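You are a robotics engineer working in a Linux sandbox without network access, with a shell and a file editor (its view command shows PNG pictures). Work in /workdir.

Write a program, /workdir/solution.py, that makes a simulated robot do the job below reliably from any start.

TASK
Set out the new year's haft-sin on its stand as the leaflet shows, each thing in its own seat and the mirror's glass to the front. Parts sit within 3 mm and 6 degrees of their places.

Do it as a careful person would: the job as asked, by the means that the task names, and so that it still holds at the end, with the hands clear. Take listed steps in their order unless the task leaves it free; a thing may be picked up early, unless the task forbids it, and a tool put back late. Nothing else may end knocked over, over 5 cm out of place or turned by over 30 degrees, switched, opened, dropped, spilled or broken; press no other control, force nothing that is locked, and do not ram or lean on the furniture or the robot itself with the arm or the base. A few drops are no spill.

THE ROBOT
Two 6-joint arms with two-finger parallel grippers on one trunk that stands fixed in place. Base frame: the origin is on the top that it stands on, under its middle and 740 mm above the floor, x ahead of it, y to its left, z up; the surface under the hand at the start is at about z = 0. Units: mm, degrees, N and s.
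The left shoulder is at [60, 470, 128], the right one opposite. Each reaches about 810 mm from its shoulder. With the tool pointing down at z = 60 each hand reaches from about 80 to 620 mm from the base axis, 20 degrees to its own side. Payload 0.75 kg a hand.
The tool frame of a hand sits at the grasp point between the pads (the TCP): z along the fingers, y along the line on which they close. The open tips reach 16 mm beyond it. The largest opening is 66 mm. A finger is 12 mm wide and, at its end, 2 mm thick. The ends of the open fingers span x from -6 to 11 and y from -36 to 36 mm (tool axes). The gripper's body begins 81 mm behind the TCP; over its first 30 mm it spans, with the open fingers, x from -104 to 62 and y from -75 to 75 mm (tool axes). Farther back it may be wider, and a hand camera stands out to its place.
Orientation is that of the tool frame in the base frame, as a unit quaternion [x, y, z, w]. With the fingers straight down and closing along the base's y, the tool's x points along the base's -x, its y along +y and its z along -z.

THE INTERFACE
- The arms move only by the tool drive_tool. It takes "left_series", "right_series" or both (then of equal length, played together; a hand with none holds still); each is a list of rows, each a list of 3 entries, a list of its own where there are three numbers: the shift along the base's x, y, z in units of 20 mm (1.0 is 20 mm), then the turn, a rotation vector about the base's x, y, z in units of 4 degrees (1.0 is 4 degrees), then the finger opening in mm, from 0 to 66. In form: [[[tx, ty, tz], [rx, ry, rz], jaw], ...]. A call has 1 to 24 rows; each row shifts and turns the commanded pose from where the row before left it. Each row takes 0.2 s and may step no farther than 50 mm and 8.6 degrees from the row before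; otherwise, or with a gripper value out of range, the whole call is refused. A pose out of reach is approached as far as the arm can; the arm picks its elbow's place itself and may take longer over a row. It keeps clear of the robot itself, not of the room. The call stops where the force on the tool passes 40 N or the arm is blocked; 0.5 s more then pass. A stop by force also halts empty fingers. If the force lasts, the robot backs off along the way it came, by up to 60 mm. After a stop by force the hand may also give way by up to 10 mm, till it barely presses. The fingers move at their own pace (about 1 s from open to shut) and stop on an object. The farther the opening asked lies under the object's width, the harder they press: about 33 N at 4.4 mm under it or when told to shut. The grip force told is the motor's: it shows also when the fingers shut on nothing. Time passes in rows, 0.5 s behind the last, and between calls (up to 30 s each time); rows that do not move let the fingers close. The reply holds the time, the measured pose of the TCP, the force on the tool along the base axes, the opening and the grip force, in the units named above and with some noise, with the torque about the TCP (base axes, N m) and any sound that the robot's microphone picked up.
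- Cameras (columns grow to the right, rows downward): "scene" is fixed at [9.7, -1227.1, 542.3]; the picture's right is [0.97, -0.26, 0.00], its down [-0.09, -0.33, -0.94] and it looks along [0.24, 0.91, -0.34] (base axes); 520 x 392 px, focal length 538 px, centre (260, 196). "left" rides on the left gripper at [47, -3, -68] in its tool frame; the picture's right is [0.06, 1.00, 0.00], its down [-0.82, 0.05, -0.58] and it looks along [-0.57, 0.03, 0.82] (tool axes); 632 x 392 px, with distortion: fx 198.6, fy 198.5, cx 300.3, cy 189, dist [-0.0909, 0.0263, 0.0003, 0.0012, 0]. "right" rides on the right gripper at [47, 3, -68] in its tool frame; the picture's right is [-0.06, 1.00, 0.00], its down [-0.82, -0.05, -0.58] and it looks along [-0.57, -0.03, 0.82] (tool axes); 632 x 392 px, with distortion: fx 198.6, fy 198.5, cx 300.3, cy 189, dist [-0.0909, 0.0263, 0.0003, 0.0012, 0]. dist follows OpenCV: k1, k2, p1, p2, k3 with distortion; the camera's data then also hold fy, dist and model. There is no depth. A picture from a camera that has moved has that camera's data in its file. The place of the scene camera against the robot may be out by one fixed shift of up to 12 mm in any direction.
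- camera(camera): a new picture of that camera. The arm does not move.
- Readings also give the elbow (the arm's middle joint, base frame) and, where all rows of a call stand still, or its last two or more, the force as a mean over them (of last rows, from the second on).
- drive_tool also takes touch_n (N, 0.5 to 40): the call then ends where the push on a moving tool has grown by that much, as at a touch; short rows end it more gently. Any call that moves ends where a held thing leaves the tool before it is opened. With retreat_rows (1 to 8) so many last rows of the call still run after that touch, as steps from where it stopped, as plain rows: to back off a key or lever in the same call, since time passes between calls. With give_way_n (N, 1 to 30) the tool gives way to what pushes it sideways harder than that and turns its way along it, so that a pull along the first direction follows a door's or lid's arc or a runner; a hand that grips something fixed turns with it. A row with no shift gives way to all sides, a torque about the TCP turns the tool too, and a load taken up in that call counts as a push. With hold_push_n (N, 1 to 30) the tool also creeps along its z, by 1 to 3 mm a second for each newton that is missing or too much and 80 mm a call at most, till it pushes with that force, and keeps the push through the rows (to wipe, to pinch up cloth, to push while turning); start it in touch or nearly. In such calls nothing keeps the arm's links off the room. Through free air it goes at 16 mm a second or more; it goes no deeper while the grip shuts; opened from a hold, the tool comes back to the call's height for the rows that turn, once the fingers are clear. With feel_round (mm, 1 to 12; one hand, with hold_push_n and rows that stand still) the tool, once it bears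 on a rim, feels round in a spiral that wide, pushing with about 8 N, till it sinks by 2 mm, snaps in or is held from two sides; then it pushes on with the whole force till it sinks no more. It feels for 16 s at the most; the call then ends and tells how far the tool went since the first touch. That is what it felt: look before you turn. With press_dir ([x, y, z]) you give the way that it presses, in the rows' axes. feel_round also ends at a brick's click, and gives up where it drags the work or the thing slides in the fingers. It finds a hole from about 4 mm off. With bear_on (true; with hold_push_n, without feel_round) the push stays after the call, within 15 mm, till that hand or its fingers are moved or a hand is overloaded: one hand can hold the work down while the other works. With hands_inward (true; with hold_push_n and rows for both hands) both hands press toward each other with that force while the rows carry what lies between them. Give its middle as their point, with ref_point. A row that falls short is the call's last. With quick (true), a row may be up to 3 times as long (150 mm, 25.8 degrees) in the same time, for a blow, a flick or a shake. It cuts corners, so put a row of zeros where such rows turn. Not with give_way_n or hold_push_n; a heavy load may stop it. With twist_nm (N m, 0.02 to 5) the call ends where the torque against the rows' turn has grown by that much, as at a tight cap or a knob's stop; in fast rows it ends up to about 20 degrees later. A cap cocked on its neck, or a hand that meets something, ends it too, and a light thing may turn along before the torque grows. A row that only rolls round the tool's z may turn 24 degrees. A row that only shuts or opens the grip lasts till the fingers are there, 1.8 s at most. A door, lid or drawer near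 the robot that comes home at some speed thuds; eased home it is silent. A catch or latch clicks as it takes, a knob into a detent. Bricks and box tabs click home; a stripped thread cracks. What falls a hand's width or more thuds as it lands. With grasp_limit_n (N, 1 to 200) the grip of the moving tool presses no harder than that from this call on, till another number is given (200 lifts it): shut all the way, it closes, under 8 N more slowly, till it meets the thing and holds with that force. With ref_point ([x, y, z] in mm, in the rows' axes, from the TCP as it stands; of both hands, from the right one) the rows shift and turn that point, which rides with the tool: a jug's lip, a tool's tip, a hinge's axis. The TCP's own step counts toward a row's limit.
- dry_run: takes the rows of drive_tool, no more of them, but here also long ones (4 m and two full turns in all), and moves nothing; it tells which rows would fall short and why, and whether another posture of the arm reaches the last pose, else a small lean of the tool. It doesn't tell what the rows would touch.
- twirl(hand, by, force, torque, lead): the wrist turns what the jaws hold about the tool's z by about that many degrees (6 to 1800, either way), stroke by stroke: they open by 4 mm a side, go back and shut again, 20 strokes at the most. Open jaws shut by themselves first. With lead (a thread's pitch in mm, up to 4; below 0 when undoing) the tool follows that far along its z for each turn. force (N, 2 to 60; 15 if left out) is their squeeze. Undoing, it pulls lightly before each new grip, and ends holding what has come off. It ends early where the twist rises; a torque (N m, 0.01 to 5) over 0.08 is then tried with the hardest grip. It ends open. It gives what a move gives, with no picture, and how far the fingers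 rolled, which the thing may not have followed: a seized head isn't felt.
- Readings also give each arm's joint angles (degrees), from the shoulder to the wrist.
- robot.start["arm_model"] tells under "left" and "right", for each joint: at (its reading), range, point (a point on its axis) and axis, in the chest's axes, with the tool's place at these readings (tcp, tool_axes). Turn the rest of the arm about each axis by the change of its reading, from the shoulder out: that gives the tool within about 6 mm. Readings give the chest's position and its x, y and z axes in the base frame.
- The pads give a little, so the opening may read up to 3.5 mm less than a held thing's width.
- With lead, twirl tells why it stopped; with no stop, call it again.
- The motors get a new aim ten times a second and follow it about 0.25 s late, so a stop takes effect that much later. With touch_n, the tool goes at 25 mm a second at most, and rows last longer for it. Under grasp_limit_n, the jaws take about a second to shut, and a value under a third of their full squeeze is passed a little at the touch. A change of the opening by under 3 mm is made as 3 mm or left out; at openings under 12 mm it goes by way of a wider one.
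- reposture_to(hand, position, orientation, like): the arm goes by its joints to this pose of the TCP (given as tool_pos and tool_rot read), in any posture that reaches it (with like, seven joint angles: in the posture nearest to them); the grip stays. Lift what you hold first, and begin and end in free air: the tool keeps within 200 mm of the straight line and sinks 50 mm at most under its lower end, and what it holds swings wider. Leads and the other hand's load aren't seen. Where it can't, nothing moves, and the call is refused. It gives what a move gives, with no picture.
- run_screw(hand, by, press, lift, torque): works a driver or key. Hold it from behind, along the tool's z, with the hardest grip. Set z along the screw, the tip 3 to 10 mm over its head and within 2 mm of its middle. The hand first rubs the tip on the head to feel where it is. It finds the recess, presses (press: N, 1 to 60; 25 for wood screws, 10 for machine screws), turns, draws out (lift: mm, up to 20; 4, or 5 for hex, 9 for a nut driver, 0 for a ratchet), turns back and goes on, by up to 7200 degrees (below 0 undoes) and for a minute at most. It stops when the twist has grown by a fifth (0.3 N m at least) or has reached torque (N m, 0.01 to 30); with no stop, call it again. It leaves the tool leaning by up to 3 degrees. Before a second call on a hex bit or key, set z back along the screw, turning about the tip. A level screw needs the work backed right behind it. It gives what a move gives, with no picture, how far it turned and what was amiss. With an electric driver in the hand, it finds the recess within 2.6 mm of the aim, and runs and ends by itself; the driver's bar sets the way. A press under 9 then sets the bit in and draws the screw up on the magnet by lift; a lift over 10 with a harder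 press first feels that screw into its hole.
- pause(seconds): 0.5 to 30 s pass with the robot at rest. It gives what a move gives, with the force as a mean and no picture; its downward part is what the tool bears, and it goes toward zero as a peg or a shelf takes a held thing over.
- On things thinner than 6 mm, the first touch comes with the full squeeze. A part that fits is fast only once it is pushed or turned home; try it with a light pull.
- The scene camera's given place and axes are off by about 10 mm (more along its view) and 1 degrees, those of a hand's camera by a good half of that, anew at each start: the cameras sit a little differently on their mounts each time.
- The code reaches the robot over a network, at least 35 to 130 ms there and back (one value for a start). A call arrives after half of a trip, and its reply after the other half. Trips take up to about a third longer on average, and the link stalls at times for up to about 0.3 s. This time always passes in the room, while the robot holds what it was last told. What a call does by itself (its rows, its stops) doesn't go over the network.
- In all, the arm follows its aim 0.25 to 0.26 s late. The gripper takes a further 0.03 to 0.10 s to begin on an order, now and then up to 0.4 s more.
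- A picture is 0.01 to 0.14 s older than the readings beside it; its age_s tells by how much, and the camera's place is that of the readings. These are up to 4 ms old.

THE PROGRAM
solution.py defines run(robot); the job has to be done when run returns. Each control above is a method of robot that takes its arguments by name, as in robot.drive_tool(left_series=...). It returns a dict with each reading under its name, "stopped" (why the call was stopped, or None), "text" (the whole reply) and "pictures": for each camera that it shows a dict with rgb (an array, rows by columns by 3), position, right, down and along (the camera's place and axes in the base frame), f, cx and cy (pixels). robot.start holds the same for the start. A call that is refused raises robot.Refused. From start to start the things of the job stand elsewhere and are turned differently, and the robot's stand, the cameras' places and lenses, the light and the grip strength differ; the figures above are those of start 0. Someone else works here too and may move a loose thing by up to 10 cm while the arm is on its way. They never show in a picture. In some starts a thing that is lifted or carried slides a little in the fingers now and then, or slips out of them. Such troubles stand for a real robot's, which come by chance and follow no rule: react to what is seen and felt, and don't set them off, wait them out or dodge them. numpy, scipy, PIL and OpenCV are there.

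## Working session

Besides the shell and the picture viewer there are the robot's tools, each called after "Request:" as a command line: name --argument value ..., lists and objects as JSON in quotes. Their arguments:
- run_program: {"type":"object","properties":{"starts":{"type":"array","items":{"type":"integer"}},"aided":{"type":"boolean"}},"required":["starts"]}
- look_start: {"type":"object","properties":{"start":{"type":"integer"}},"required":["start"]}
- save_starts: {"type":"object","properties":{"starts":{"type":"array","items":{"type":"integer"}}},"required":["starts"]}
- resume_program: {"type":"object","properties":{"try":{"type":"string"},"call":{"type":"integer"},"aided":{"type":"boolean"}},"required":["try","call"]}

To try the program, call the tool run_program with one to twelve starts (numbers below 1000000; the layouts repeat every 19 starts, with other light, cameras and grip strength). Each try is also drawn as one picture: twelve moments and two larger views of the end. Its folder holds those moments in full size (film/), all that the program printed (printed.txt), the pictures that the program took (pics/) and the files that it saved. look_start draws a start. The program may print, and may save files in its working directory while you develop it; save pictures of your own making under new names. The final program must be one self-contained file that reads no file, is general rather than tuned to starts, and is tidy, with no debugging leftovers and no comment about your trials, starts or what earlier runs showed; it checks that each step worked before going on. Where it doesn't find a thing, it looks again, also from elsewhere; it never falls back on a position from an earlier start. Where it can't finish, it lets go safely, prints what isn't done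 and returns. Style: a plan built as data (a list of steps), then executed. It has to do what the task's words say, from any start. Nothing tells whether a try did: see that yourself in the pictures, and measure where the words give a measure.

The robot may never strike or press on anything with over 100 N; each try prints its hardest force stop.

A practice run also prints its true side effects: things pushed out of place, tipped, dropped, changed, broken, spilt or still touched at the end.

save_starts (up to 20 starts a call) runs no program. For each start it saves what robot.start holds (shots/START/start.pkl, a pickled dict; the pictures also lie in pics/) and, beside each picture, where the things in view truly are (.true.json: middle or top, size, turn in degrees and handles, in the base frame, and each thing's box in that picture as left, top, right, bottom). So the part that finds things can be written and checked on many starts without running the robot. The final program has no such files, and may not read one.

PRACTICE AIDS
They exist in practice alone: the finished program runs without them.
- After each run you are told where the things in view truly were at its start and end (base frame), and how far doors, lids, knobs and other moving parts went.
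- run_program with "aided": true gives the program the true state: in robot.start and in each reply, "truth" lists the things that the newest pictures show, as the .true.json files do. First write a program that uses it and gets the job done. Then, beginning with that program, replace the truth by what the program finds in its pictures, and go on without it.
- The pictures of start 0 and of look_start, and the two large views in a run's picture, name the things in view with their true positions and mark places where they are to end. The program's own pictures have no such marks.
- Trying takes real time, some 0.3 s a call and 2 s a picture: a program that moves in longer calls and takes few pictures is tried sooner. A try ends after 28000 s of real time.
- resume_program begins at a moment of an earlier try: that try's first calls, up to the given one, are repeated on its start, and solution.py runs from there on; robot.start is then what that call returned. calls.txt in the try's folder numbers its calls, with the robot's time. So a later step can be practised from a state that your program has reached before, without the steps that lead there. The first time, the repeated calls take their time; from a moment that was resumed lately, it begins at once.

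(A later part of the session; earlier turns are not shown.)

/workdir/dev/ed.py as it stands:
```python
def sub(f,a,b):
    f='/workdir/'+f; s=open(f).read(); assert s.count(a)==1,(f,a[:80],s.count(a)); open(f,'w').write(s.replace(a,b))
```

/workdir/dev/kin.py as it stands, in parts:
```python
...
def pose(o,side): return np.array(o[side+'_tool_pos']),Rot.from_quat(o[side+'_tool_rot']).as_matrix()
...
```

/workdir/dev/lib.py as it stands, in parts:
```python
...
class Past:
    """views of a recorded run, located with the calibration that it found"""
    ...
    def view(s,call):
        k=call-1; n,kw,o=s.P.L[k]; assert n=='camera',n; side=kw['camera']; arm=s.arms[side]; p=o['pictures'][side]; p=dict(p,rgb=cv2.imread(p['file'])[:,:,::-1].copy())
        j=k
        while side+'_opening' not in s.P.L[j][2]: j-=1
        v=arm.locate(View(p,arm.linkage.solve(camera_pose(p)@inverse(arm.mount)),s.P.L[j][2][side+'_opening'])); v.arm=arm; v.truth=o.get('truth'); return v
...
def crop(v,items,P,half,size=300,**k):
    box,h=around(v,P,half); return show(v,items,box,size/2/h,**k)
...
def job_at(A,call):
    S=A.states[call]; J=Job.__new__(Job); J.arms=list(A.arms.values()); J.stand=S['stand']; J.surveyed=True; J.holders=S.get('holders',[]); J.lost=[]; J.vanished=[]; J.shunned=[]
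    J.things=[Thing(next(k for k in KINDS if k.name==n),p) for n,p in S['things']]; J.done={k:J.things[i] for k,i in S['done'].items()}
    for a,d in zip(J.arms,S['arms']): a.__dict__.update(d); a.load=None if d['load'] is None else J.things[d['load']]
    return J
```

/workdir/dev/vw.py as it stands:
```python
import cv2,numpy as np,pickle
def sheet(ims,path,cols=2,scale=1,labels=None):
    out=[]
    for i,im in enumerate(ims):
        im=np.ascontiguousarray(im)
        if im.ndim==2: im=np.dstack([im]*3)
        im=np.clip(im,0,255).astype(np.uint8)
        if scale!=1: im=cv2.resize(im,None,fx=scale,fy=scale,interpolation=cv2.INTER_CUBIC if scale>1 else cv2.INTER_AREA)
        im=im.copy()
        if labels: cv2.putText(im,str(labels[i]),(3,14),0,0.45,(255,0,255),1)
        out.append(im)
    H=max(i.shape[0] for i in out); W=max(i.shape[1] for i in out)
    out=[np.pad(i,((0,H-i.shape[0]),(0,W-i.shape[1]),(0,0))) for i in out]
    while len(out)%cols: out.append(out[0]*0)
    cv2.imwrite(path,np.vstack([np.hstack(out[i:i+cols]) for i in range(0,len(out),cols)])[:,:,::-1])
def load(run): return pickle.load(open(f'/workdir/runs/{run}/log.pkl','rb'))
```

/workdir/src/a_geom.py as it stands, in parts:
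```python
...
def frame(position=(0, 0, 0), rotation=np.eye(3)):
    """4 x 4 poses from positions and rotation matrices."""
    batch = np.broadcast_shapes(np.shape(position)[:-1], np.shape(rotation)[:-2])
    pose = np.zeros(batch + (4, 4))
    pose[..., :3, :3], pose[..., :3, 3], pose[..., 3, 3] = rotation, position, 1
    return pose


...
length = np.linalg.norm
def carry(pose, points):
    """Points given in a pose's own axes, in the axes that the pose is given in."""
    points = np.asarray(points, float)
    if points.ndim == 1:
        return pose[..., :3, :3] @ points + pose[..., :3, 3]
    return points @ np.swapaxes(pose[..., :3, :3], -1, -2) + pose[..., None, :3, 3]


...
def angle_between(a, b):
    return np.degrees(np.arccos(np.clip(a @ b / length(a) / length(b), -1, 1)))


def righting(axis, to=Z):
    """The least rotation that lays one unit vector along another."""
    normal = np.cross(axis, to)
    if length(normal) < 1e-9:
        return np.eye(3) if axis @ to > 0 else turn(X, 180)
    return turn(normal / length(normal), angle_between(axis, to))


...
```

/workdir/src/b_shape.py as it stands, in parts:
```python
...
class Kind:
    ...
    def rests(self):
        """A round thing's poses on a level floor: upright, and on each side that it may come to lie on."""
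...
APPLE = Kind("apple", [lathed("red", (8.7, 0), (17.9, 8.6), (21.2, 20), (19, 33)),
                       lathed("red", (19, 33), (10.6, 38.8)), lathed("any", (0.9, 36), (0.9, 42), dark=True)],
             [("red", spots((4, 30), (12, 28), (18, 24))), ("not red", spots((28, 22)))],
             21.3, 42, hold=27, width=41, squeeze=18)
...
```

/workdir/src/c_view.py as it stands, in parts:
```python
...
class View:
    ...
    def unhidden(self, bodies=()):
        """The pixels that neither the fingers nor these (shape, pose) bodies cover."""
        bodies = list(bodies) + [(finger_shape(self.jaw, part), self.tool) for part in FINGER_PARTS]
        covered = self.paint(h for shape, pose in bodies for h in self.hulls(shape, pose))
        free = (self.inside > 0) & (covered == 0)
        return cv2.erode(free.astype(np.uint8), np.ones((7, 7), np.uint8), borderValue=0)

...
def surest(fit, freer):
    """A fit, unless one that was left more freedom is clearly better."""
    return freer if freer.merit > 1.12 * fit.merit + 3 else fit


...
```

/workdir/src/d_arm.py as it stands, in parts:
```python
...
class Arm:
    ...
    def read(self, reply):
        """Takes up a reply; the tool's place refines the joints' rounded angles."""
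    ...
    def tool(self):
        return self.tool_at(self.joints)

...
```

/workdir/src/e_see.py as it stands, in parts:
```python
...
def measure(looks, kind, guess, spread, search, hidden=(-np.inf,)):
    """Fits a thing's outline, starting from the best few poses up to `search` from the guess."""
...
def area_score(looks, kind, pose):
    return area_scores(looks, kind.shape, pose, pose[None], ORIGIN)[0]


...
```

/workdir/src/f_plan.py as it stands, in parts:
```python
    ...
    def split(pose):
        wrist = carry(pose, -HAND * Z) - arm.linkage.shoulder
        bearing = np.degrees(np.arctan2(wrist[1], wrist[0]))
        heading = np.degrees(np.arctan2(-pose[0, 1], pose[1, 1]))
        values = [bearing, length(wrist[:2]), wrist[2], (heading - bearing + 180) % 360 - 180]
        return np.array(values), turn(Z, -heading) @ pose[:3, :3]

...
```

```bash
cd /workdir; sed -n 865,1030p runs/036_start65/dbg.txt | grep -v "route\|line \|drift" | cut -c1-230
```

```text
649/1348 STEP apple True
649/1348 choose apple left 0.00 direct True lean 0.00 [262.54  51.53  26.81] [0. 0. 1.]
650/1354   stance [0.] [ 72.62   7.71 118.5    0.16  51.6    1.15]
653/1361   watch apple 0.91 96 0.92 [ 0.12  0.28  1.48  0.1  -0.09 -0.08] [166.97 150.85   2.04] T 168,148,0 t0
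653/1361   stance [0.] [ 72.58   7.5  118.44   0.16  51.86   1.03]
654/1363   glide [-1.57  0.79  0.1   0.06  0.14  0.05]
655/1364   glide [-1.35  0.26  0.18 -0.04  0.11 -0.05]
656/1364   watch apple 0.91 107 0.92 [-0.22  0.26  0.48  0.03  0.03  0.54] [166.74 151.11   2.52] T 168,148,0 t0
657/1366   glide [-1.   -0.16 -0.35 -0.21  0.13  0.22]
658/1368   shut 40.00 15.70
660/1371   load 0.93 108 81/82 [-0.32 -0.07  0.21  0.2  -0.02  0.01] [ 4.44 -0.07 12.1 ] T 168,149,37 t0
660/1371   stance [0.] [65.3  26.42 83.63 -0.14 67.63 -0.55]
661/1373 TROUBLE left arm: the apple has slipped out
668/1384   hunt apple 200 0.89 125 200.69 [158.23 154.49  20.84] [-0.32  0.91  0.28] T 160,151,-15 t74
668/1384 choose apple left 13.61 direct False lean 50.00 [114.   2.   0.] [0. 0. 1.]
668/1384   stance [4.26] [  86.8    -3.04  141.26  -46.21   26.77 -129.75]
671/1399   hunt apple 129 0.55 51 168.47 [158.75 153.52  19.71] [-0.  0.  1.] T 160,151,-15 t74
671/1399   watch apple 0.57 53 0.92 [ 0.01  0.07 -0.45  0.06  0.14 -0.11] [158.75 153.59  -1.74] T 160,151,-15 t74
671/1399   hunt apple 127 0.51 47 167.08 [158.84 153.78  18.28] [-0.  0.  1.] T 160,151,-15 t74
671/1399   hunt apple 127 0.51 47 167.08 [158.84 153.78  18.28] [-0.  0.  1.] T 160,151,-15 t74
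671/1399   hunt apple 127 0.51 47 167.08 [158.84 153.78  18.28] [-0.  0.  1.] T 160,151,-15 t74
671/1399   stance [2.41] [ 85.37  35.83  88.81 -18.94  99.79 164.2 ]
671/1399 TROUBLE the apple lies otherwise than it seemed
671/1399 choose apple left 0.00 direct True lean 0.00 [262.54  51.53  26.81] [0. 0. 1.]
671/1399   stance [0.] [ 73.82   7.15 119.84   0.16  50.81  -1.69]
674/1415   watch apple 0.59 61 0.94 [ 0.06  0.17 -0.54 -0.    0.02  0.2 ] [158.8  153.76  -2.29] T 160,151,-15 t74
674/1415   hunt apple 154 0.58 59 206.50 [158.94 153.63  18.02] [0. 0. 1.] T 160,151,-15 t74
674/1415   hunt apple 154 0.58 59 206.50 [158.94 153.63  18.02] [0. 0. 1.] T 160,151,-15 t74
674/1415   stance [0.] [ 73.8    7.19 119.92   0.16  50.7   -1.5 ]
675/1422   glide [ 0.65  0.22 -0.84 -0.2  -0.21  0.24]
676/1422   watch apple 0.54 61 0.94 [ 0.29 -0.08 -0.62  0.01 -0.    0.24] [159.09 153.69  -2.91] T 160,151,-15 t74
676/1422   hunt apple 217 0.89 103 264.73 [158.44 154.5   21.67] [-0.35  0.9   0.28] T 160,151,-15 t74
676/1422   hunt apple 183 0.53 60 261.43 [159.08 153.66  18.02] [ 0. -0.  1.] T 160,151,-15 t74
676/1422   hunt apple 183 0.53 60 261.43 [159.08 153.66  18.02] [ 0. -0.  1.] T 160,151,-15 t74
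676/1422 TROUBLE the apple isn't where it was
677/1430 choose apple left 13.44 direct False lean 50.00 [114.   2.   0.] [0. 0. 1.]
677/1430   stance [4.1] [  87.96   -2.62  140.87  -47.86   28.57 -126.23]
680/1441   hunt apple 128 0.61 55 156.74 [155.79 152.63  25.21] [-0. -0.  1.] T 160,151,-15 t74
680/1441   watch apple 0.62 56 0.92 [-0.1   0.    0.38 -0.11  0.24  0.05] [155.67 152.62   4.58] T 160,151,-15 t74
680/1441   hunt apple 129 0.62 55 157.14 [155.81 152.65  25.26] [-0.01 -0.    1.  ] T 160,151,-15 t74
680/1441   hunt apple 129 0.62 55 157.14 [155.81 152.65  25.26] [-0.01 -0.    1.  ] T 160,151,-15 t74
680/1441   hunt apple 129 0.62 55 157.14 [155.81 152.65  25.26] [-0.01 -0.    1.  ] T 160,151,-15 t74
680/1441   stance [2.4] [ 85.87  35.17  88.59 -18.91 100.65 164.  ]
680/1441 TROUBLE the apple lies otherwise than it seemed
680/1441 choose apple left 0.00 direct True lean 0.00 [262.54  51.53  26.81] [0. 0. 1.]
680/1441   stance [0.] [ 74.37   6.41 119.38   0.16  52.02  -1.51]
683/1457   watch apple 0.49 52 0.94 [ 2.04  5.45  0.49 -0.04  0.    0.07] [157.72 158.06   5.07] T 160,151,-15 t74
683/1457   hunt apple 154 0.71 65 197.96 [158.53 154.55  21.16] [-0.35  0.91 -0.23] T 160,151,-15 t74
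683/1457   hunt apple 135 0.51 55 182.17 [157.77 157.91  25.67] [-0.    0.01  1.  ] T 160,151,-15 t74
683/1457   stance [0.] [ 73.77   5.61 120.36   0.16  51.84  -2.05]
684/1463   glide [-0.58  0.48 -0.31  0.17 -0.26  0.24]
685/1463   watch apple 0.61 67 0.94 [ 0.15  0.06 -1.65 -5.72  1.24  0.64] [157.3  155.43   3.56] T 160,151,-15 t74
685/1463   hunt apple 194 0.88 95 232.58 [158.22 154.59  21.45] [-0.34  0.9   0.28] T 160,151,-15 t74
685/1463   hunt apple 157 0.42 46 229.47 [158.41 154.99  20.19] [ 0. -0.  1.] T 160,151,-15 t74
686/1469   glide [ 0.84 -0.31 -1.24 -0.12 -0.12  0.05]
687/1471   shut 39.20 15.80
689/1474   load 0.39 44 31/47 [  0.46   0.35   2.57   0.97 -15.19   0.22] [ 4.33  0.35 14.86] T 159,151,22 t74
689/1474   stance [0.] [65.05 26.1  83.78  0.37 67.81 -1.01]
691/1479   load 0.32 37 27/37 [  1.09   0.53   1.05   2.93 -13.    -0.09] [ 4.42  0.26 15.  ] T 262,44,55 t69
691/1479   base 0.81 114 [ 0.06 -1.3  -0.05 -0.01  0.   -0.02]
691/1479   aim [ 4.67 -6.1 ] up 43.92 tilt 0.42 drop 0.00
693/1482   load 0.39 45 25/30 [-0.42  0.1  -0.25  0.02 -0.06  0.01] [ 2.94 -0.04 13.87] T 264,43,20 t70
693/1482   base 0.89 159 [-0.15 -0.52 -0.02  0.06  0.03  0.06]
693/1482   aim [0.24 0.47] up 9.16 tilt 1.16 drop 0.00
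695/1485   load 0.40 48 26/35 [  0.38   0.53   2.24   0.04 -10.3    0.11] [ 3.32  0.49 16.11] T 263,44,12 t70
695/1485   base 0.84 125 [ 0.15 -0.8  -0.03  0.04  0.02 -0.12]
695/1485   down 0.92 seen [-1.18  3.04  3.04] tilt 0.60
697/1486   load 0.37 42 26/35 [ -1.7   -0.49   1.41  -0.98 -13.31   0.07] [ 4.97 -0.23 13.21] T 263,44,20 t70
697/1486   base 0.90 147 [-0.16  0.66 -0.    0.04  0.02 -0.01]
697/1486   aim [ 2.08 -0.91] up 9.77 tilt 0.40 drop 0.00
705/1495   load 0.40 45 25/32 [ 0.54  0.3   1.4   2.03 -8.31  0.16] [ 3.52  0.35 15.07] T 264,44,21 t70
705/1495   base 0.88 151 [-0.13 -0.32  0.04  0.06  0.03 -0.01]
705/1495   aim [ 0.72 -0.88] up 10.10 tilt 0.66 drop 0.00
712/1503   load 0.34 39 25/34 [  2.11  -0.21  -0.6   -0.67 -13.61   0.22] [ 5.02 -0.29 13.25] T 264,44,22 t70
712/1503   base 0.88 150 [-0.22 -0.96 -0.02  0.06  0.02  0.06]
712/1503   aim [ 0.59 -1.97] up 11.20 tilt 0.82 drop 0.00
716/1508   load 0.37 42 26/32 [-0.18 -0.12  0.6   0.14  0.13  0.01] [ 3.19 -0.14 13.83] T 264,43,12 t73
716/1508   base 0.67 119 [ 0.17 -1.09 -0.01  0.07  0.02  0.04]
716/1508   down 1.04 seen [-1.12 -0.08  0.45] tilt 0.30
720/1513   check 0.48 48 33/41 [ 0.35 -1.27  0.34 -0.1   0.08  0.06] [ 1.01 -2.3   0.02 -9.46 -4.55 -0.13] T 264,44,12 t74
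722/1516   check 0.49 83 59/64 [ 0.11 -1.17  0.29 -0.08  0.12 -0.38] [ 0.86 -3.17 -2.83 -6.56  2.82 -0.11] T 264,44,12 t74
722/1516 STEP review
734/1542   check 0.81 83 71/77 [1.2  0.03 0.71 0.09 0.05 0.23] [1.   0.06 0.96 0.18 0.91 0.19] T 413,132,33 t0
734/1542   check 0.73 93 79/89 [-0.13 -0.36  0.62 -0.02 -0.1   0.18] [-0.9  -0.4   1.14 -0.1   0.33  0.48] T 411,-113,33 t0
734/1542   check 0.96 91 89/91 [-0.58  0.14  0.02 -0.12  0.15  0.28] [-0.7   0.11 -0.   -0.19  0.43  0.22] T 413,132,84 t0
734/1542   check 0.82 156 141/147 [-1.21 -0.07 -0.09  0.25 -0.01  0.35] [-1.24 -0.05 -1.56  0.23 -0.13  0.35] T 411,-113,84 t0
734/1542   check 0.91 379 269/271 [ 0.05 -0.05 -0.56  0.02 -0.    0.23] [ 0.06 -0.06 -0.61  0.07  0.05  0.24] T 412,10,27 t0
734/1542   check 0.86 546 388/390 [-0.92 -0.51  0.29  0.51  0.05 -0.32] [-0.95 -0.45  0.26  1.64 -0.01 -0.15] T 331,-67,15 t0
734/1542   check 0.75 302 234/235 [-1.15  0.74  0.57 -0.16  0.03 -0.67] [-1.18  0.76  0.69  0.04 -0.05 -0.47] T 331,11,15 t0
734/1542   check 0.93 425 320/331 [ 0.47 -0.14  0.47  0.15 -0.31  0.28] [ 0.49 -0.02  0.69  0.56 -0.61 -0.15] T 333,86,15 t0
734/1542   check 0.85 150 111/119 [ 0.76 -0.92  0.9   0.33  0.24  0.07] [ 0.07 -0.52  1.23  1.3   1.05 -0.15] T 336,-132,28 t1
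734/1542   check 0.93 179 134/139 [-0.09 -0.04  0.89 -0.13 -0.05  0.19] [-0.25 -0.65  1.33 -1.05 -1.09 -0.03] T 336,152,28 t1
734/1542   check 0.84 311 240/223 [ 0.94 -0.88 -0.06 -0.13 -0.06  0.03] [ 0.62 -0.62  0.08 -1.92 -1.34  0.34] T 263,-104,15 t0
734/1542   check 0.89 595 454/455 [-0.1   0.74  0.68 -0.01 -0.33 -0.79] [-0.09  0.74  0.7  -0.03 -0.41 -0.89] T 262,-27,15 t0
734/1542   check 0.92 318 215/215 [ 0.64 -0.92  0.14  0.02 -0.06  0.09] [ 0.67 -0.92  0.16  0.03 -0.17  0.14] T 263,47,15 t0
734/1542   check 0.88 332 262/265 [-0.62 -0.41  0.33  0.12 -0.24 -0.31] [-0.54 -0.36  0.3   0.15 -0.37  0.38] T 262,124,15 t0
734/1542   check 0.94 75 63/66 [0.55 0.2  0.4  0.02 0.1  0.26] [ 0.54  0.16  0.51  0.01  1.03 -0.21] T 263,-103,27 t0
734/1542   check 0.43 104 66/88 [ 0.02 -1.57  0.01 -0.14 -0.11  0.05] [ 0.33 -2.91 -2.28  4.09  4.93  0.16] T 264,44,12 t74
739/1560   check 0.48 38 29/32 [ 0.55 -0.38  0.17 -0.01 -0.02 -0.23] [ 0.96 -1.68 -1.12 -7.01  1.94  0.15] T 264,44,12 t74
741/1567 end cpu 242.20
```

```bash
cd /workdir/dev; cat > t_a65.py <<'EOF'
from lib import *
A=Past('036_start65'); ims=[]
for call in (665,668,671,674,676,680,683,685,689,693,720,739):
    try: v=A.view(call)
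    except AssertionError as e: print(call,e); continue
    J=job_at(A,call); t=[t for t in J.things+[] if t.kind is APPLE]
    P=t[0].middle if t else np.array([158,154,21.])
    good=frame((158.23,154.49,20.84),righting(Z,np.array([-.32,.91,.28])/length([-.32,.91,.28])))@frame(-Z*21)
    ims.append(crop(v,[(APPLE.shape,good if call<688 else t[0].pose)],P,45,260))
sheet(ims,'../v/a.png',4)
EOF
python t_a65.py
```

```text
665 drive_tool
```

View /workdir/v/a.png

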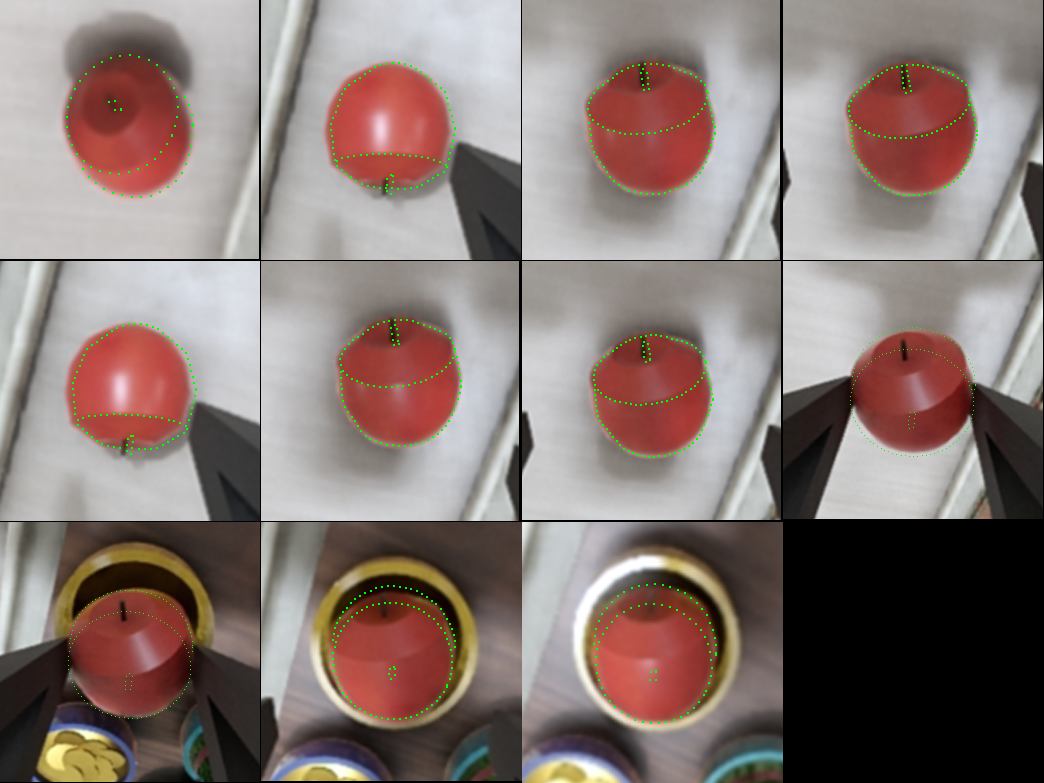

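```bash
cd /workdir/dev; cat > t_a65b.py <<'EOF'
from lib import *
A=Past('036_start65'); ims=[]
good=frame((158.23,154.49,20.84),righting(Z,np.array([-.32,.91,.28])/length([-.32,.91,.28])))@frame(-Z*21)
for call in (671,674,676,680,683,685):
    v=A.view(call); J=job_at(A,call); t=[t for t in J.things if t.kind is APPLE][0]; t.pose=good
    looks=[J.unhidden(v,t)]
    f=measure(looks,APPLE,good,[8,8,2,4,4,4],[10,10,3,0,0,0]); g=measure(looks,APPLE,f.pose,[4]*6,[1.5,1.5,0,5,5,0])
    s=measure(looks,APPLE,frame((158,154,0)),[8,8,2,.3,.3,4],[10,10,3,0,0,0])
    for n,x in (('prior',f),('free',g),('stand',s)):
        print(call,n,'%.0f %.2f %d area %.0f'%(x.merit,x.share,x.hits,area_score(looks,APPLE,x.pose)),carry(x.pose,Z*21),x.pose[:3,2])
        if call in(671,680,683): ims.append(crop(v,[(APPLE.shape,x.pose)],t.middle,35,300))
print([np.round(angle_between(r[:3,2],Z)) for r in APPLE.rests()[::36]])
sheet(ims,'../v/a.png',3)
EOF
python t_a65b.py
```

```text
671 prior 62 0.79 71 area 167 [159.77 154.95  21.18] [-0.33  0.9   0.29]
671 free 61 0.81 73 area 167 [159.77 154.98  21.25] [-0.34  0.9   0.29]
671 stand 45 0.56 52 area 168 [159.99 153.96  20.15] [-0.  0.  1.]
674 prior 68 0.83 83 area 210 [157.91 155.21  21.4 ] [-0.34  0.9   0.28]
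674 free 69 0.84 84 area 211 [157.93 155.26  21.68] [-0.34  0.9   0.28]
674 stand 48 0.56 57 area 206 [158.43 154.68  18.86] [0. 0. 1.]
676 prior 85 0.88 102 area 265 [157.92 155.25  21.45] [-0.34  0.9   0.28]
676 free 84 0.90 104 area 265 [157.93 155.28  21.57] [-0.34  0.9   0.27]
676 stand 54 0.57 64 area 262 [158.57 154.54  18.26] [ 0. -0.  1.]
680 prior 60 0.77 69 area 167 [160.12 155.23  21.  ] [-0.34  0.9   0.29]
680 free 60 0.77 69 area 167 [160.09 155.22  21.14] [-0.34  0.89  0.29]
680 stand 44 0.49 46 area 167 [160.4  154.11  20.3 ] [-0.  0.  1.]
683 prior 70 0.91 89 area 198 [157.88 155.05  21.33] [-0.34  0.9   0.27]
683 free 70 0.89 88 area 198 [157.9  155.12  21.59] [-0.35  0.9   0.27]
683 stand 47 0.57 55 area 200 [158.35 154.49  18.81] [0. 0. 1.]
685 prior 77 0.85 92 area 233 [157.61 155.08  21.4 ] [-0.34  0.9   0.28]
685 free 76 0.86 93 area 232 [157.61 155.13  21.53] [-0.34  0.9   0.28]
685 stand 49 0.55 59 area 230 [158.15 154.48  18.36] [ 0. -0.  1.]
[np.float64(96.0), np.float64(0.0), np.float64(160.0), np.float64(144.0), np.float64(40.0), np.float64(72.0)]
```

View /workdir/v/a.png

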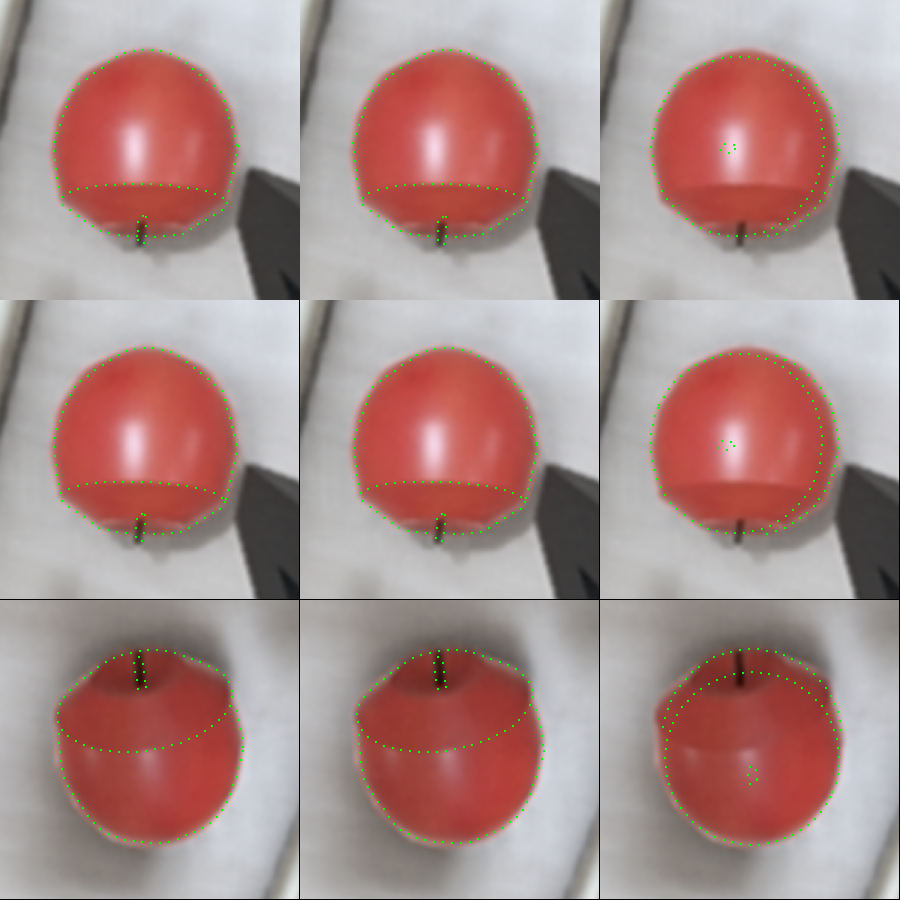

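```bash
cd /workdir; cat > dev/t_shares.py <<'EOF'
import glob,re,collections,numpy as np,sys
S=collections.defaultdict(list)
for d in sorted(glob.glob('runs/*')):
    if int(d[5:8])<int(sys.argv[1]): continue
    try: L=open(d+'/dbg.txt').read().splitlines()
    except: continue
    kind=None;first=False;rev=False
    for l in L:
        if 'STEP review' in l: rev=True
        elif 'STEP' in l: rev=False
        if m:=re.search(r'choose (.*?) (left|right) ',l): kind=m[1]
        if 'shut' in l: first=True
        if m:=re.search(r'  load ([\d.]+) (\d+)',l): S[kind,'load1' if first else 'load'].append((float(m[1]),d[5:],l.split('/')[0])); first=False
        if (m:=re.search(r'  check ([\d.]+) (\d+)',l)) and not rev: S[kind,'check'].append((float(m[1]),d[5:],l.split('/')[0]))
        if m:=re.search(r'  watch .*? ([\d.]+) (\d+)',l): S[kind,'watch'].append((float(m[1]),d[5:],l.split('/')[0]))
for k in sorted(S,key=lambda k:(k[1],k[0])):
    v=sorted(S[k]); print(k,len(v),np.percentile([x[0] for x in v],[5,25,50]).round(2),' '.join('%.2f@%s:%s'%(a,b.replace('_start','/'),c) for a,b,c in v[:4]))
EOF
python dev/t_shares.py 26; cat dev/t_hunt.py
```

```text
"""t_hunt.py [pattern]: replays every hunt of some runs against the truth"""
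import sys,time; sys.path.insert(0,'/workdir/dev')
import lib
from lib import *
pat=sys.argv[1] if len(sys.argv)>1 else '.'
runs=sys.argv[2:] or ['027_start2','027_start3','027_start7','027_start11']
KEY={'red egg':'red wooden','blue egg':'blue wooden','candle':'red candle'}
res=[]; ims=[]; last=[None]
lib.note=lambda *a:last.__setitem__(0,(last[0] or [])+[a]) if a[0]=='  hunt' else None
rng=np.random.default_rng(0); P=[]; _h=lib.hunt; lib.hunt=lambda *a:(P.append(_h(*a)),P[-1])[1]
for run in runs:
    A=Past(run); seen=set()
    for l in A.txt.splitlines():
        m=re.match(r'(\d+)/\d+ +hunt (\D+) \d.*T (-?[\d.]+),(-?[\d.]+),\S+ t(\d+)',l)
        if not m or (m[1],m[2]) in seen or not re.search(pat,m[2]+'@'+m[1]): continue
        seen.add((m[1],m[2])); c=int(m[1]); kind=next(k for k in KINDS if k.name==m[2]); T=np.array([float(m[3]),float(m[4])]); tilt=int(m[5])
        J=job_at(A,c); v=A.view(c)
        if v.tool[2,3]>240: continue
        J.things=[t for t in J.things if not(t.kind is kind and t not in J.done.values() and (kind.count==1 or length(t.middle[:2]-T)<40))]
        th=Thing(kind,frame((*(T+rng.uniform(-50,50,2)),0))); t0=time.time(); last[0]=None; P.clear(); ok=J.spot(th,[v],150); dt=time.time()-t0
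        err=length(th.middle[:2]-T); ax=th.pose[:3,2]; ti=angle_between(ax,Z)
        verdict='none' if not ok else 'good' if err<14 and abs(ti-tilt)<14 else 'WRONG'
        res.append(verdict); a=last[0]
        print(run[4:],c,kind.name,verdict,'%.1fs'%dt,'err %.0f tilt %.0f/%d head %.0f'%(err,ti,tilt,np.degrees(np.arctan2(ax[1],ax[0]))),*['| %d %.2f %d %.2f d%.0f'%(*b[2:6],length(b[6][:2]-T)) for b in a or []],flush=True)
        if verdict!='good' or pat!='.': ims.append(crop(v,[(kind.shape,th.pose if ok else max(P,key=lambda f:f.merit).pose)] if P else [],(*T,20),60,size=220))
import collections; print(collections.Counter(res)); sheet(ims[:42],'v/a.png',7)Traceback (most recent call last):
  File "/workdir/dev/t_shares.py", line 16, in <module>
    for k in sorted(S,key=lambda k:(k[1],k[0])):
             ~~~~~~^^^^^^^^^^^^^^^^^^^^^^^^^^^^
TypeError: '<' not supported between instances of 'NoneType' and 'str'
```

```bash
cd /workdir; sed -i 's/kind=None;/kind="?";/' dev/t_shares.py; python dev/t_shares.py 26
```

```text
('apple', 'check') 34 [0.53 0.81 0.84] 0.48@036/65:720 0.49@036/65:722 0.55@036/59:1181 0.72@033/54:50
('blue egg', 'check') 29 [0.57 0.82 0.85] 0.43@032/54:704 0.52@032/54:388 0.65@028/12:405 0.68@032/54:850
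('candle', 'check') 61 [0.91 0.95 0.97] 0.22@030/17:253 0.25@030/17:255 0.31@030/17:251 0.91@030/17:204
('candlestick', 'check') 63 [0.8  0.84 0.87] 0.75@032/35:122 0.75@034/47:125 0.76@032/39:119 0.80@027/7:173
('coin bowl', 'check') 29 [0.93 0.96 0.97] 0.93@032/54:731 0.93@032/54:873 0.94@034/44:527 0.95@034/41:555
('garlic', 'check') 30 [0.96 0.98 1.  ] 0.90@032/54:555 0.96@031/35:760 0.97@032/54:551 0.98@028/12:591
('mirror', 'check') 29 [0.87 0.9  0.92] 0.83@034/47:249 0.87@030/5:260 0.87@036/66:257 0.88@031/36:283
('oleaster bowl', 'check') 29 [0.95 0.96 0.98] 0.94@027/11:326 0.95@032/54:673 0.95@036/60:294 0.95@036/66:286
('pudding bowl', 'check') 24 [0.98 0.98 0.98] 0.98@028/12:355 0.98@028/13:339 0.98@028/14:307 0.98@032/35:265
('purple bowl', 'check') 26 [0.93 0.95 0.96] 0.93@028/12:471 0.93@032/38:423 0.93@032/54:449 0.93@034/44:498
('red egg', 'check') 26 [0.8  0.82 0.86] 0.67@032/35:334 0.80@031/35:574 0.80@031/36:605 0.80@036/60:410
('sprout bowl', 'check') 27 [0.81 0.84 0.86] 0.79@036/59:1090 0.81@032/35:241 0.82@031/35:436 0.82@036/65:416
('sumac bowl', 'check') 24 [0.93 0.96 0.97] 0.92@032/54:531 0.93@028/12:562 0.94@027/11:768 0.94@028/14:477
('yellow bowl', 'check') 26 [0.88 0.9  0.92] 0.87@031/35:702 0.88@032/35:411 0.90@027/11:741 0.90@028/15:451
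('apple', 'load') 127 [0.41 0.76 0.83] 0.32@036/65:691 0.34@036/65:712 0.37@036/65:697 0.37@036/65:716
('blue egg', 'load') 212 [0.68 0.78 0.83] 0.58@027/11:507 0.59@032/54:360 0.64@027/11:98 0.64@032/54:358
('candle', 'load') 205 [0.86 0.93 0.96] 0.39@030/17:239 0.41@030/17:244 0.48@030/17:247 0.77@034/47:209
('candlestick', 'load') 296 [0.68 0.83 0.86] 0.54@030/16:557 0.56@030/16:531 0.57@030/16:552 0.57@032/38:153
('coin bowl', 'load') 122 [0.85 0.92 0.95] 0.79@036/59:745 0.82@032/54:741 0.82@036/59:747 0.84@032/54:565
('garlic', 'load') 114 [0.87 0.93 0.97] 0.50@032/54:547 0.58@028/13:96 0.64@028/13:94 0.78@034/42:94
('mirror', 'load') 75 [0.81 0.9  0.92] 0.72@034/40:291 0.75@034/40:301 0.77@034/40:282 0.80@028/13:261
('oleaster bowl', 'load') 162 [0.41 0.64 0.96] 0.26@034/47:320 0.28@034/47:328 0.29@034/47:325 0.29@034/47:329
('pudding bowl', 'load') 110 [0.86 0.93 0.96] 0.79@036/61:419 0.80@031/37:427 0.82@031/37:425 0.82@036/61:421
('purple bowl', 'load') 86 [0.92 0.94 0.96] 0.89@036/66:413 0.91@032/38:413 0.91@032/38:416 0.91@032/38:419
('red egg', 'load') 107 [0.58 0.8  0.83] 0.54@031/24:576 0.55@031/24:578 0.56@027/11:594 0.56@031/24:573
('sprout bowl', 'load') 101 [0.66 0.76 0.78] 0.59@031/36:445 0.61@031/36:442 0.66@031/36:440 0.66@034/47:92
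('sumac bowl', 'load') 115 [0.43 0.68 0.87] 0.27@027/7:754 0.32@027/7:752 0.34@027/7:767 0.41@027/7:734
('yellow bowl', 'load') 87 [0.88 0.92 0.94] 0.83@032/35:398 0.86@031/35:689 0.87@028/15:440 0.88@027/11:732
('?', 'load1') 1 [0.88 0.88 0.88] 0.88@027/7:88
('apple', 'load1') 34 [0.68 0.87 0.92] 0.39@036/65:689 0.47@036/59:1140 0.80@033/54:170 0.81@028/14:89
('blue egg', 'load1') 58 [0.66 0.79 0.86] 0.38@028/14:318 0.63@027/11:93 0.64@027/11:502 0.66@034/40:432
('candle', 'load1') 66 [0.88 0.95 0.98] 0.40@030/17:237 0.87@027/7:200 0.87@036/59:278 0.88@027/7:227
('candlestick', 'load1') 94 [0.66 0.8  0.84] 0.53@030/16:522 0.59@030/16:548 0.59@036/65:236 0.64@027/2:164
('coin bowl', 'load1') 42 [0.84 0.89 0.92] 0.79@036/59:1098 0.82@032/54:712 0.84@032/54:739 0.84@032/54:860
('garlic', 'load1') 35 [0.53 0.87 0.91] 0.28@026/8:87 0.44@031/37:990 0.57@036/61:635 0.69@028/13:522
('mirror', 'load1') 31 [0.78 0.89 0.91] 0.73@034/40:274 0.75@028/13:246 0.81@030/5:244 0.84@031/24:255
('oleaster bowl', 'load1') 48 [0.45 0.71 0.92] 0.27@031/36:315 0.31@034/47:317 0.42@034/42:361 0.51@027/3:507
('pudding bowl', 'load1') 37 [0.76 0.82 0.91] 0.62@031/37:420 0.70@034/44:401 0.77@031/35:446 0.78@032/35:251
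('purple bowl', 'load1') 28 [0.89 0.94 0.95] 0.78@036/59:634 0.89@032/54:431 0.90@028/12:449 0.91@036/60:421
('red egg', 'load1') 37 [0.63 0.84 0.89] 0.59@031/24:567 0.61@027/11:585 0.63@031/37:521 0.65@028/12:414
('sprout bowl', 'load1') 36 [0.64 0.72 0.74] 0.58@031/36:436 0.59@036/59:1068 0.65@031/36:412 0.66@031/35:402
('sumac bowl', 'load1') 27 [0.62 0.75 0.88] 0.38@027/7:676 0.61@032/35:424 0.64@031/35:712 0.64@032/54:514
('yellow bowl', 'load1') 32 [0.89 0.93 0.94] 0.86@031/35:687 0.87@031/24:514 0.91@031/35:667 0.91@036/60:464
('?', 'watch') 2 [0.82 0.83 0.84] 0.82@027/7:82 0.86@027/7:84
('apple', 'watch') 74 [0.57 0.8  0.85] 0.49@036/65:683 0.52@036/59:1134 0.54@036/65:676 0.57@036/59:1136
('blue egg', 'watch') 127 [0.7  0.83 0.9 ] 0.10@027/11:83 0.66@031/35:485 0.67@031/35:466 0.67@032/54:325
('candle', 'watch') 144 [0.76 0.82 0.84] 0.43@030/17:227 0.47@030/17:233 0.47@030/17:257 0.59@030/17:231
('candlestick', 'watch') 213 [0.55 0.8  0.83] 0.15@030/18:350 0.18@034/46:136 0.19@031/35:91 0.21@036/66:102
('coin bowl', 'watch') 87 [0.92 0.94 0.97] 0.30@027/3:83 0.89@032/54:557 0.91@032/54:877 0.92@031/35:622
('garlic', 'watch') 80 [0.53 0.84 0.92] 0.48@031/37:900 0.48@036/59:1454 0.49@036/59:1370 0.49@036/59:875
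('mirror', 'watch') 124 [0.24 0.85 0.9 ] 0.16@030/17:913 0.18@030/17:856 0.19@030/17:673 0.19@030/17:730
('oleaster bowl', 'watch') 230 [0.6  0.94 0.99] 0.12@028/13:271 0.15@032/39:247 0.21@031/35:369 0.39@027/3:305
('pudding bowl', 'watch') 85 [0.43 0.93 0.97] 0.19@036/61:326 0.35@027/11:378 0.35@036/59:1277 0.37@036/59:393
('purple bowl', 'watch') 58 [0.91 0.96 0.97] 0.07@036/59:626 0.88@036/59:630 0.89@036/59:628 0.91@034/40:606
('red egg', 'watch') 74 [0.79 0.9  0.93] 0.52@027/7:514 0.69@032/35:313 0.70@031/35:527 0.78@031/35:529
('sprout bowl', 'watch') 77 [0.77 0.83 0.86] 0.63@031/36:430 0.65@031/36:428 0.72@031/36:406 0.76@031/36:402
('sumac bowl', 'watch') 170 [0.75 0.91 0.96] 0.54@027/7:672 0.56@027/7:670 0.71@034/42:833 0.72@034/41:1175
('yellow bowl', 'watch') 68 [0.92 0.95 0.96] 0.87@031/35:681 0.90@031/35:683 0.92@027/7:610 0.92@031/24:508
```

```bash
cd /workdir; timeout 560 python dev/t_hunt.py . 027_start2 027_start3 027_start7 027_start11 036_start65 > v/hunt_before.txt 2>&1; tail -1 v/hunt_before.txt; grep -v good v/hunt_before.txt | cut -c1-150
```

```text
Counter({'good': 94, 'none': 8, 'WRONG': 7})
start2 83 candle none 2.2s err 27 tilt 0/0 head 0 | 20 0.57 13 19.63 d26 | 26 0.79 19 22.03 d11
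start3 399 oleaster bowl none 0.0s err 26 tilt 0/55 head 0
start3 401 oleaster bowl none 1.9s err 53 tilt 0/55 head 0 | 67 0.39 47 69.66 d25
start7 349 pudding bowl WRONG 1.9s err 17 tilt 54/55 head 29 | 58 0.77 37 59.63 d12 | 58 0.60 29 64.41 d17
start7 655 sumac bowl none 0.8s err 43 tilt 0/55 head 0 | 24 0.53 33 0.00 d19
start7 657 sumac bowl none 3.0s err 51 tilt 0/55 head 0 | 74 0.49 67 48.79 d7 | 64 0.39 60 47.59 d21 | 62 0.43 50 47.59 d26
start7 660 sumac bowl none 2.8s err 49 tilt 0/55 head 0 | 13 0.56 32 0.00 d168 | 17 0.49 46 -5.56 d168 | 25 0.30 29 0.00 d156
start7 670 sumac bowl none 1.1s err 26 tilt 0/55 head 0 | 86 0.46 72 55.94 d3
start11 382 pudding bowl WRONG 2.0s err 16 tilt 0/0 head 54 | 42 0.69 66 9.72 d16 | 28 0.70 48 6.10 d18
start11 388 pudding bowl WRONG 3.4s err 21 tilt 0/0 head 56 | 29 0.59 42 3.65 d12 | 64 0.29 91 65.57 d184 | 33 0.68 48 10.68 d21
start11 390 pudding bowl none 3.3s err 51 tilt 0/0 head 0 | 67 0.56 102 -3.56 d11 | 215 0.31 128 339.30 d77
start11 392 pudding bowl WRONG 0.9s err 15 tilt 0/0 head -45 | 36 0.72 52 12.03 d15
start65 671 apple WRONG 3.4s err 3 tilt 0/74 head 157 | 129 0.57 53 168.27 d3 | -7 0.16 21 -40.47 d10
start65 680 apple WRONG 3.9s err 3 tilt 2/74 head -137 | 128 0.60 54 157.14 d3 | 130 0.61 55 158.34 d3 | 130 0.61 55 158.34 d3
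start65 683 apple WRONG 1.4s err 4 tilt 0/74 head 73 | 148 0.56 54 200.35 d4
```

```bash
cd /workdir; python - <<'EOF'
import sys; sys.path.insert(0,'dev')
from ed import sub
sub('src/c_view.py',"return freer if freer.merit > 1.12 * fit.merit + 3 else fit","return freer if freer.merit > fit.merit + 0.1 * fit.hits + 3 else fit")
EOF
timeout 560 python dev/t_hunt.py . 027_start2 027_start3 027_start7 027_start11 036_start65 > v/hunt_after.txt 2>&1; tail -1 v/hunt_after.txt; grep -v good v/hunt_after.txt | cut -c1-150; awk '$1+0>1120 && $1+0<1190' runs/036_start59/dbg.txt | grep -v "route\|line \|drift\|stance\|glide" | cut -c1-200
```

```text
Counter({'good': 97, 'none': 7, 'WRONG': 5})
start3 399 oleaster bowl none 0.0s err 26 tilt 0/55 head 0
start3 401 oleaster bowl none 1.5s err 53 tilt 0/55 head 0 | 67 0.39 47 69.66 d25
start7 349 pudding bowl WRONG 1.9s err 17 tilt 54/55 head 29 | 58 0.77 37 59.63 d12 | 58 0.60 29 64.41 d17
start7 655 sumac bowl none 1.0s err 43 tilt 0/55 head 0 | 24 0.53 33 0.00 d19
start7 657 sumac bowl none 2.8s err 51 tilt 0/55 head 0 | 74 0.49 67 48.79 d7 | 64 0.39 60 47.59 d21 | 62 0.43 50 47.59 d26
start7 660 sumac bowl none 3.2s err 49 tilt 0/55 head 0 | 13 0.56 32 0.00 d168 | 17 0.49 46 -5.56 d168 | 25 0.30 29 0.00 d156
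start7 670 sumac bowl none 1.2s err 26 tilt 0/55 head 0 | 86 0.46 72 55.94 d3
start11 382 pudding bowl WRONG 1.9s err 16 tilt 0/0 head 54 | 42 0.69 66 9.72 d16 | 28 0.70 48 6.10 d18
start11 388 pudding bowl WRONG 3.1s err 21 tilt 0/0 head 56 | 29 0.59 42 3.65 d12 | 64 0.29 91 65.57 d184 | 33 0.68 48 10.68 d21
start11 390 pudding bowl none 2.9s err 51 tilt 0/0 head 0 | 67 0.56 102 -3.56 d11 | 215 0.31 128 339.30 d77
start11 392 pudding bowl WRONG 0.9s err 15 tilt 0/0 head -45 | 36 0.72 52 12.03 d15
start65 671 apple WRONG 3.1s err 3 tilt 99/74 head 103 | 140 0.82 63 166.25 d3 | -7 0.16 21 -40.47 d10
1122/2631   watch apple 0.83 90 0.89 [-0.3   0.09  0.62  0.01 -0.02 -0.2 ] [320.02 308.11   6.42] T 320,308,6 t0
1124/2636   shut 40.30 16.60
1125/2638 TROUBLE left arm: the apple has slipped out
1132/2649   hunt apple 119 0.52 60 121.32 [319.49 287.09  27.53] [0. 0. 1.] T 319,288,-4 t74
1132/2649 choose apple left 0.00 direct True lean 0.00 [260.09  48.83  26.69] [0. 0. 1.]
1134/2656   watch apple 0.52 53 0.90 [-3.44  2.85  1.53  0.07 -0.08  0.62] [316.06 289.94   8.06] T 319,288,-4 t74
1134/2656   hunt apple 131 0.58 56 168.33 [319.87 287.71  23.09] [0. 0. 1.] T 319,288,-4 t74
1136/2660   watch apple 0.57 58 0.92 [ 4.31 -2.33 -6.75  0.06  1.    0.94] [319.9  287.64   1.31] T 319,288,-4 t74
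1136/2660   hunt apple 145 0.55 56 192.61 [320.38 287.56  22.03] [0. 0. 1.] T 319,288,-4 t74
1138/2666   shut 41.40 15.90
1140/2668   load 0.47 51 37/41 [ 0.34  0.64 -0.92 -0.1  -0.15  0.02] [2.56 0.64 9.72] T 319,290,32 t74
1143/2676   load 0.44 48 37/41 [ 0.03 -0.09  0.12  0.07  0.15  0.  ] [2.6  0.54 9.84] T 261,50,67 t73
1143/2676   base 0.86 116 [ 0.05  0.05 -0.04 -0.03 -0.02  0.01]
1143/2676   aim [ 3.68 -7.26] up 44.53 tilt 0.45 drop 2.15
1149/2683   load 0.49 54 40/41 [ 0.52 -0.02 -1.04 -0.03 -0.16 -0.01] [3.11 0.52 8.8 ] T 262,49,30 t72
1149/2683   base 0.88 144 [ 0.07 -0.09 -0.01  0.01 -0.    0.08]
1149/2683   aim [-0.15 -1.02] up 7.48 tilt 1.05 drop 3.17
1154/2688   load 0.52 57 39/40 [ 0.01  0.01 -0.09 -0.03  0.01 -0.  ] [3.13 0.54 8.71] T 263,48,31 t72
1154/2688   base 0.92 157 [ 0.06 -0.08 -0.    0.02  0.01  0.03]
1154/2688   aim [-0.51  0.25] up 7.95 tilt 1.34 drop 3.25
1157/2691   load 0.49 54 37/39 [-0.02 -0.1   0.21  0.02 -0.01 -0.01] [3.11 0.44 8.92] T 263,48,23 t72
1157/2691   base 0.90 151 [ 0.02 -0.14 -0.01  0.02  0.    0.05]
1157/2691   down 0.35 seen [ 1.32 -1.06  0.26] tilt 0.74
1159/2693   load 0.50 55 39/40 [-0.01  0.03 -0.2  -0.01  0.04  0.01] [3.11 0.47 8.72] T 262,48,34 t72
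1159/2693   base 0.91 153 [ 0.07 -0.13 -0.03  0.01 -0.    0.23]
1159/2693   aim [ 0.56 -0.81] up 11.53 tilt 0.93 drop 3.25
1167/2701   load 0.50 55 39/42 [ 0.09  0.09 -0.09  0.01 -0.04  0.01] [3.2  0.56 8.63] T 262,48,31 t72
1167/2701   base 0.91 151 [ 0.07 -0.09 -0.03 -0.01 -0.01  0.25]
1167/2701   aim [0.74 0.03] up 8.02 tilt 0.66 drop 3.34
1174/2708   load 0.52 58 40/40 [-0.09 -0.06  0.16  0.    0.06 -0.  ] [3.11 0.49 8.79] T 263,48,31 t72
1174/2708   base 0.91 156 [ 0.06 -0.12 -0.04  0.02  0.    0.16]
1174/2708   aim [-0.72 -0.17] up 8.74 tilt 0.78 drop 3.19
1177/2712   load 0.50 55 38/40 [-0.04 -0.08  0.25  0.02 -0.03 -0.01] [3.07 0.42 9.04] T 262,49,24 t73
1177/2712   base 0.85 138 [ 0.06 -0.1   0.03  0.02  0.02  0.08]
1177/2712   down 1.82 seen [0.77 0.12 1.37] tilt 0.30
1181/2716   check 0.55 52 33/39 [ 1.37  0.31  0.11 -0.02 -0.01 -0.  ] [-2.68  3.86  5.38 -3.61  5.14 -0.21] T 264,49,16 t73
1181/2716 STEP review
```

```bash
cd /workdir/dev; cat > t_load.py <<'EOF'
from lib import *
ims=[]
for run,calls in (('034_start47',(317,320,325,329)),('031_start36',(315,)),('034_start42',(361,)),('027_start7',(752,754))):
    A=Past(run)
    for call in calls:
        v=A.view(call); J=job_at(A,call); arm=v.arm; t=arm.load
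        ims.append(crop(v,[(t.kind.shape,v.tool@arm.grip)],carry(v.tool@arm.grip,Z*25),42,300))
        print([l[:170] for l in A.txt.splitlines() if l.startswith(f'{call}/') and 'load' in l])
sheet(ims,'../v/b.png',4)
EOF
python t_load.py
```

```text
['317/605   load 0.31 88 55/76 [-3.04 -0.68  6.35 -5.91 -8.21 -1.03] [-1.02 -0.68 30.74] T 49,-112,38 t4']
['320/613   load 0.26 76 47/99 [ 0.81 -0.58 -3.69 10.72  3.17  0.74] [ 1.28 -1.21 23.86] T 335,-117,48 t4']
['325/625   load 0.29 82 52/108 [ -0.1   -1.04  -0.08  -6.95 -12.38  -0.31] [ 0.36 -1.67 27.48] T 48,-108,26 t4']
['329/627   load 0.29 83 52/108 [ -0.15  -1.05  -0.04  -6.3  -12.73  -0.17] [ 0.32 -1.68 27.52] T 47,-108,25 t4']
['315/606   load 0.27 18 17/33 [ 3.86  1.1  -1.01  0.32 -3.09 -0.03] [ 6.84  1.1  10.72] T 330,-180,31 t147']
['361/696   load 0.42 130 75/104 [ -5.29  -0.09   8.48  -1.67 -10.63  -0.11] [-2.06 -0.09 30.47] T 339,-145,42 t4']
['752/1307   load 0.32 50 24/58 [ 0.39 -0.36  6.91  0.84 -6.87 -0.02] [ 2.81 -0.36 20.37] T 302,-188,-11 t39']
['754/1308   load 0.27 48 25/97 [ -0.29   0.09  -1.32  -0.77 -13.41  -0.14] [ 4.38  0.31 11.86] T 300,-189,-2 t39']
```

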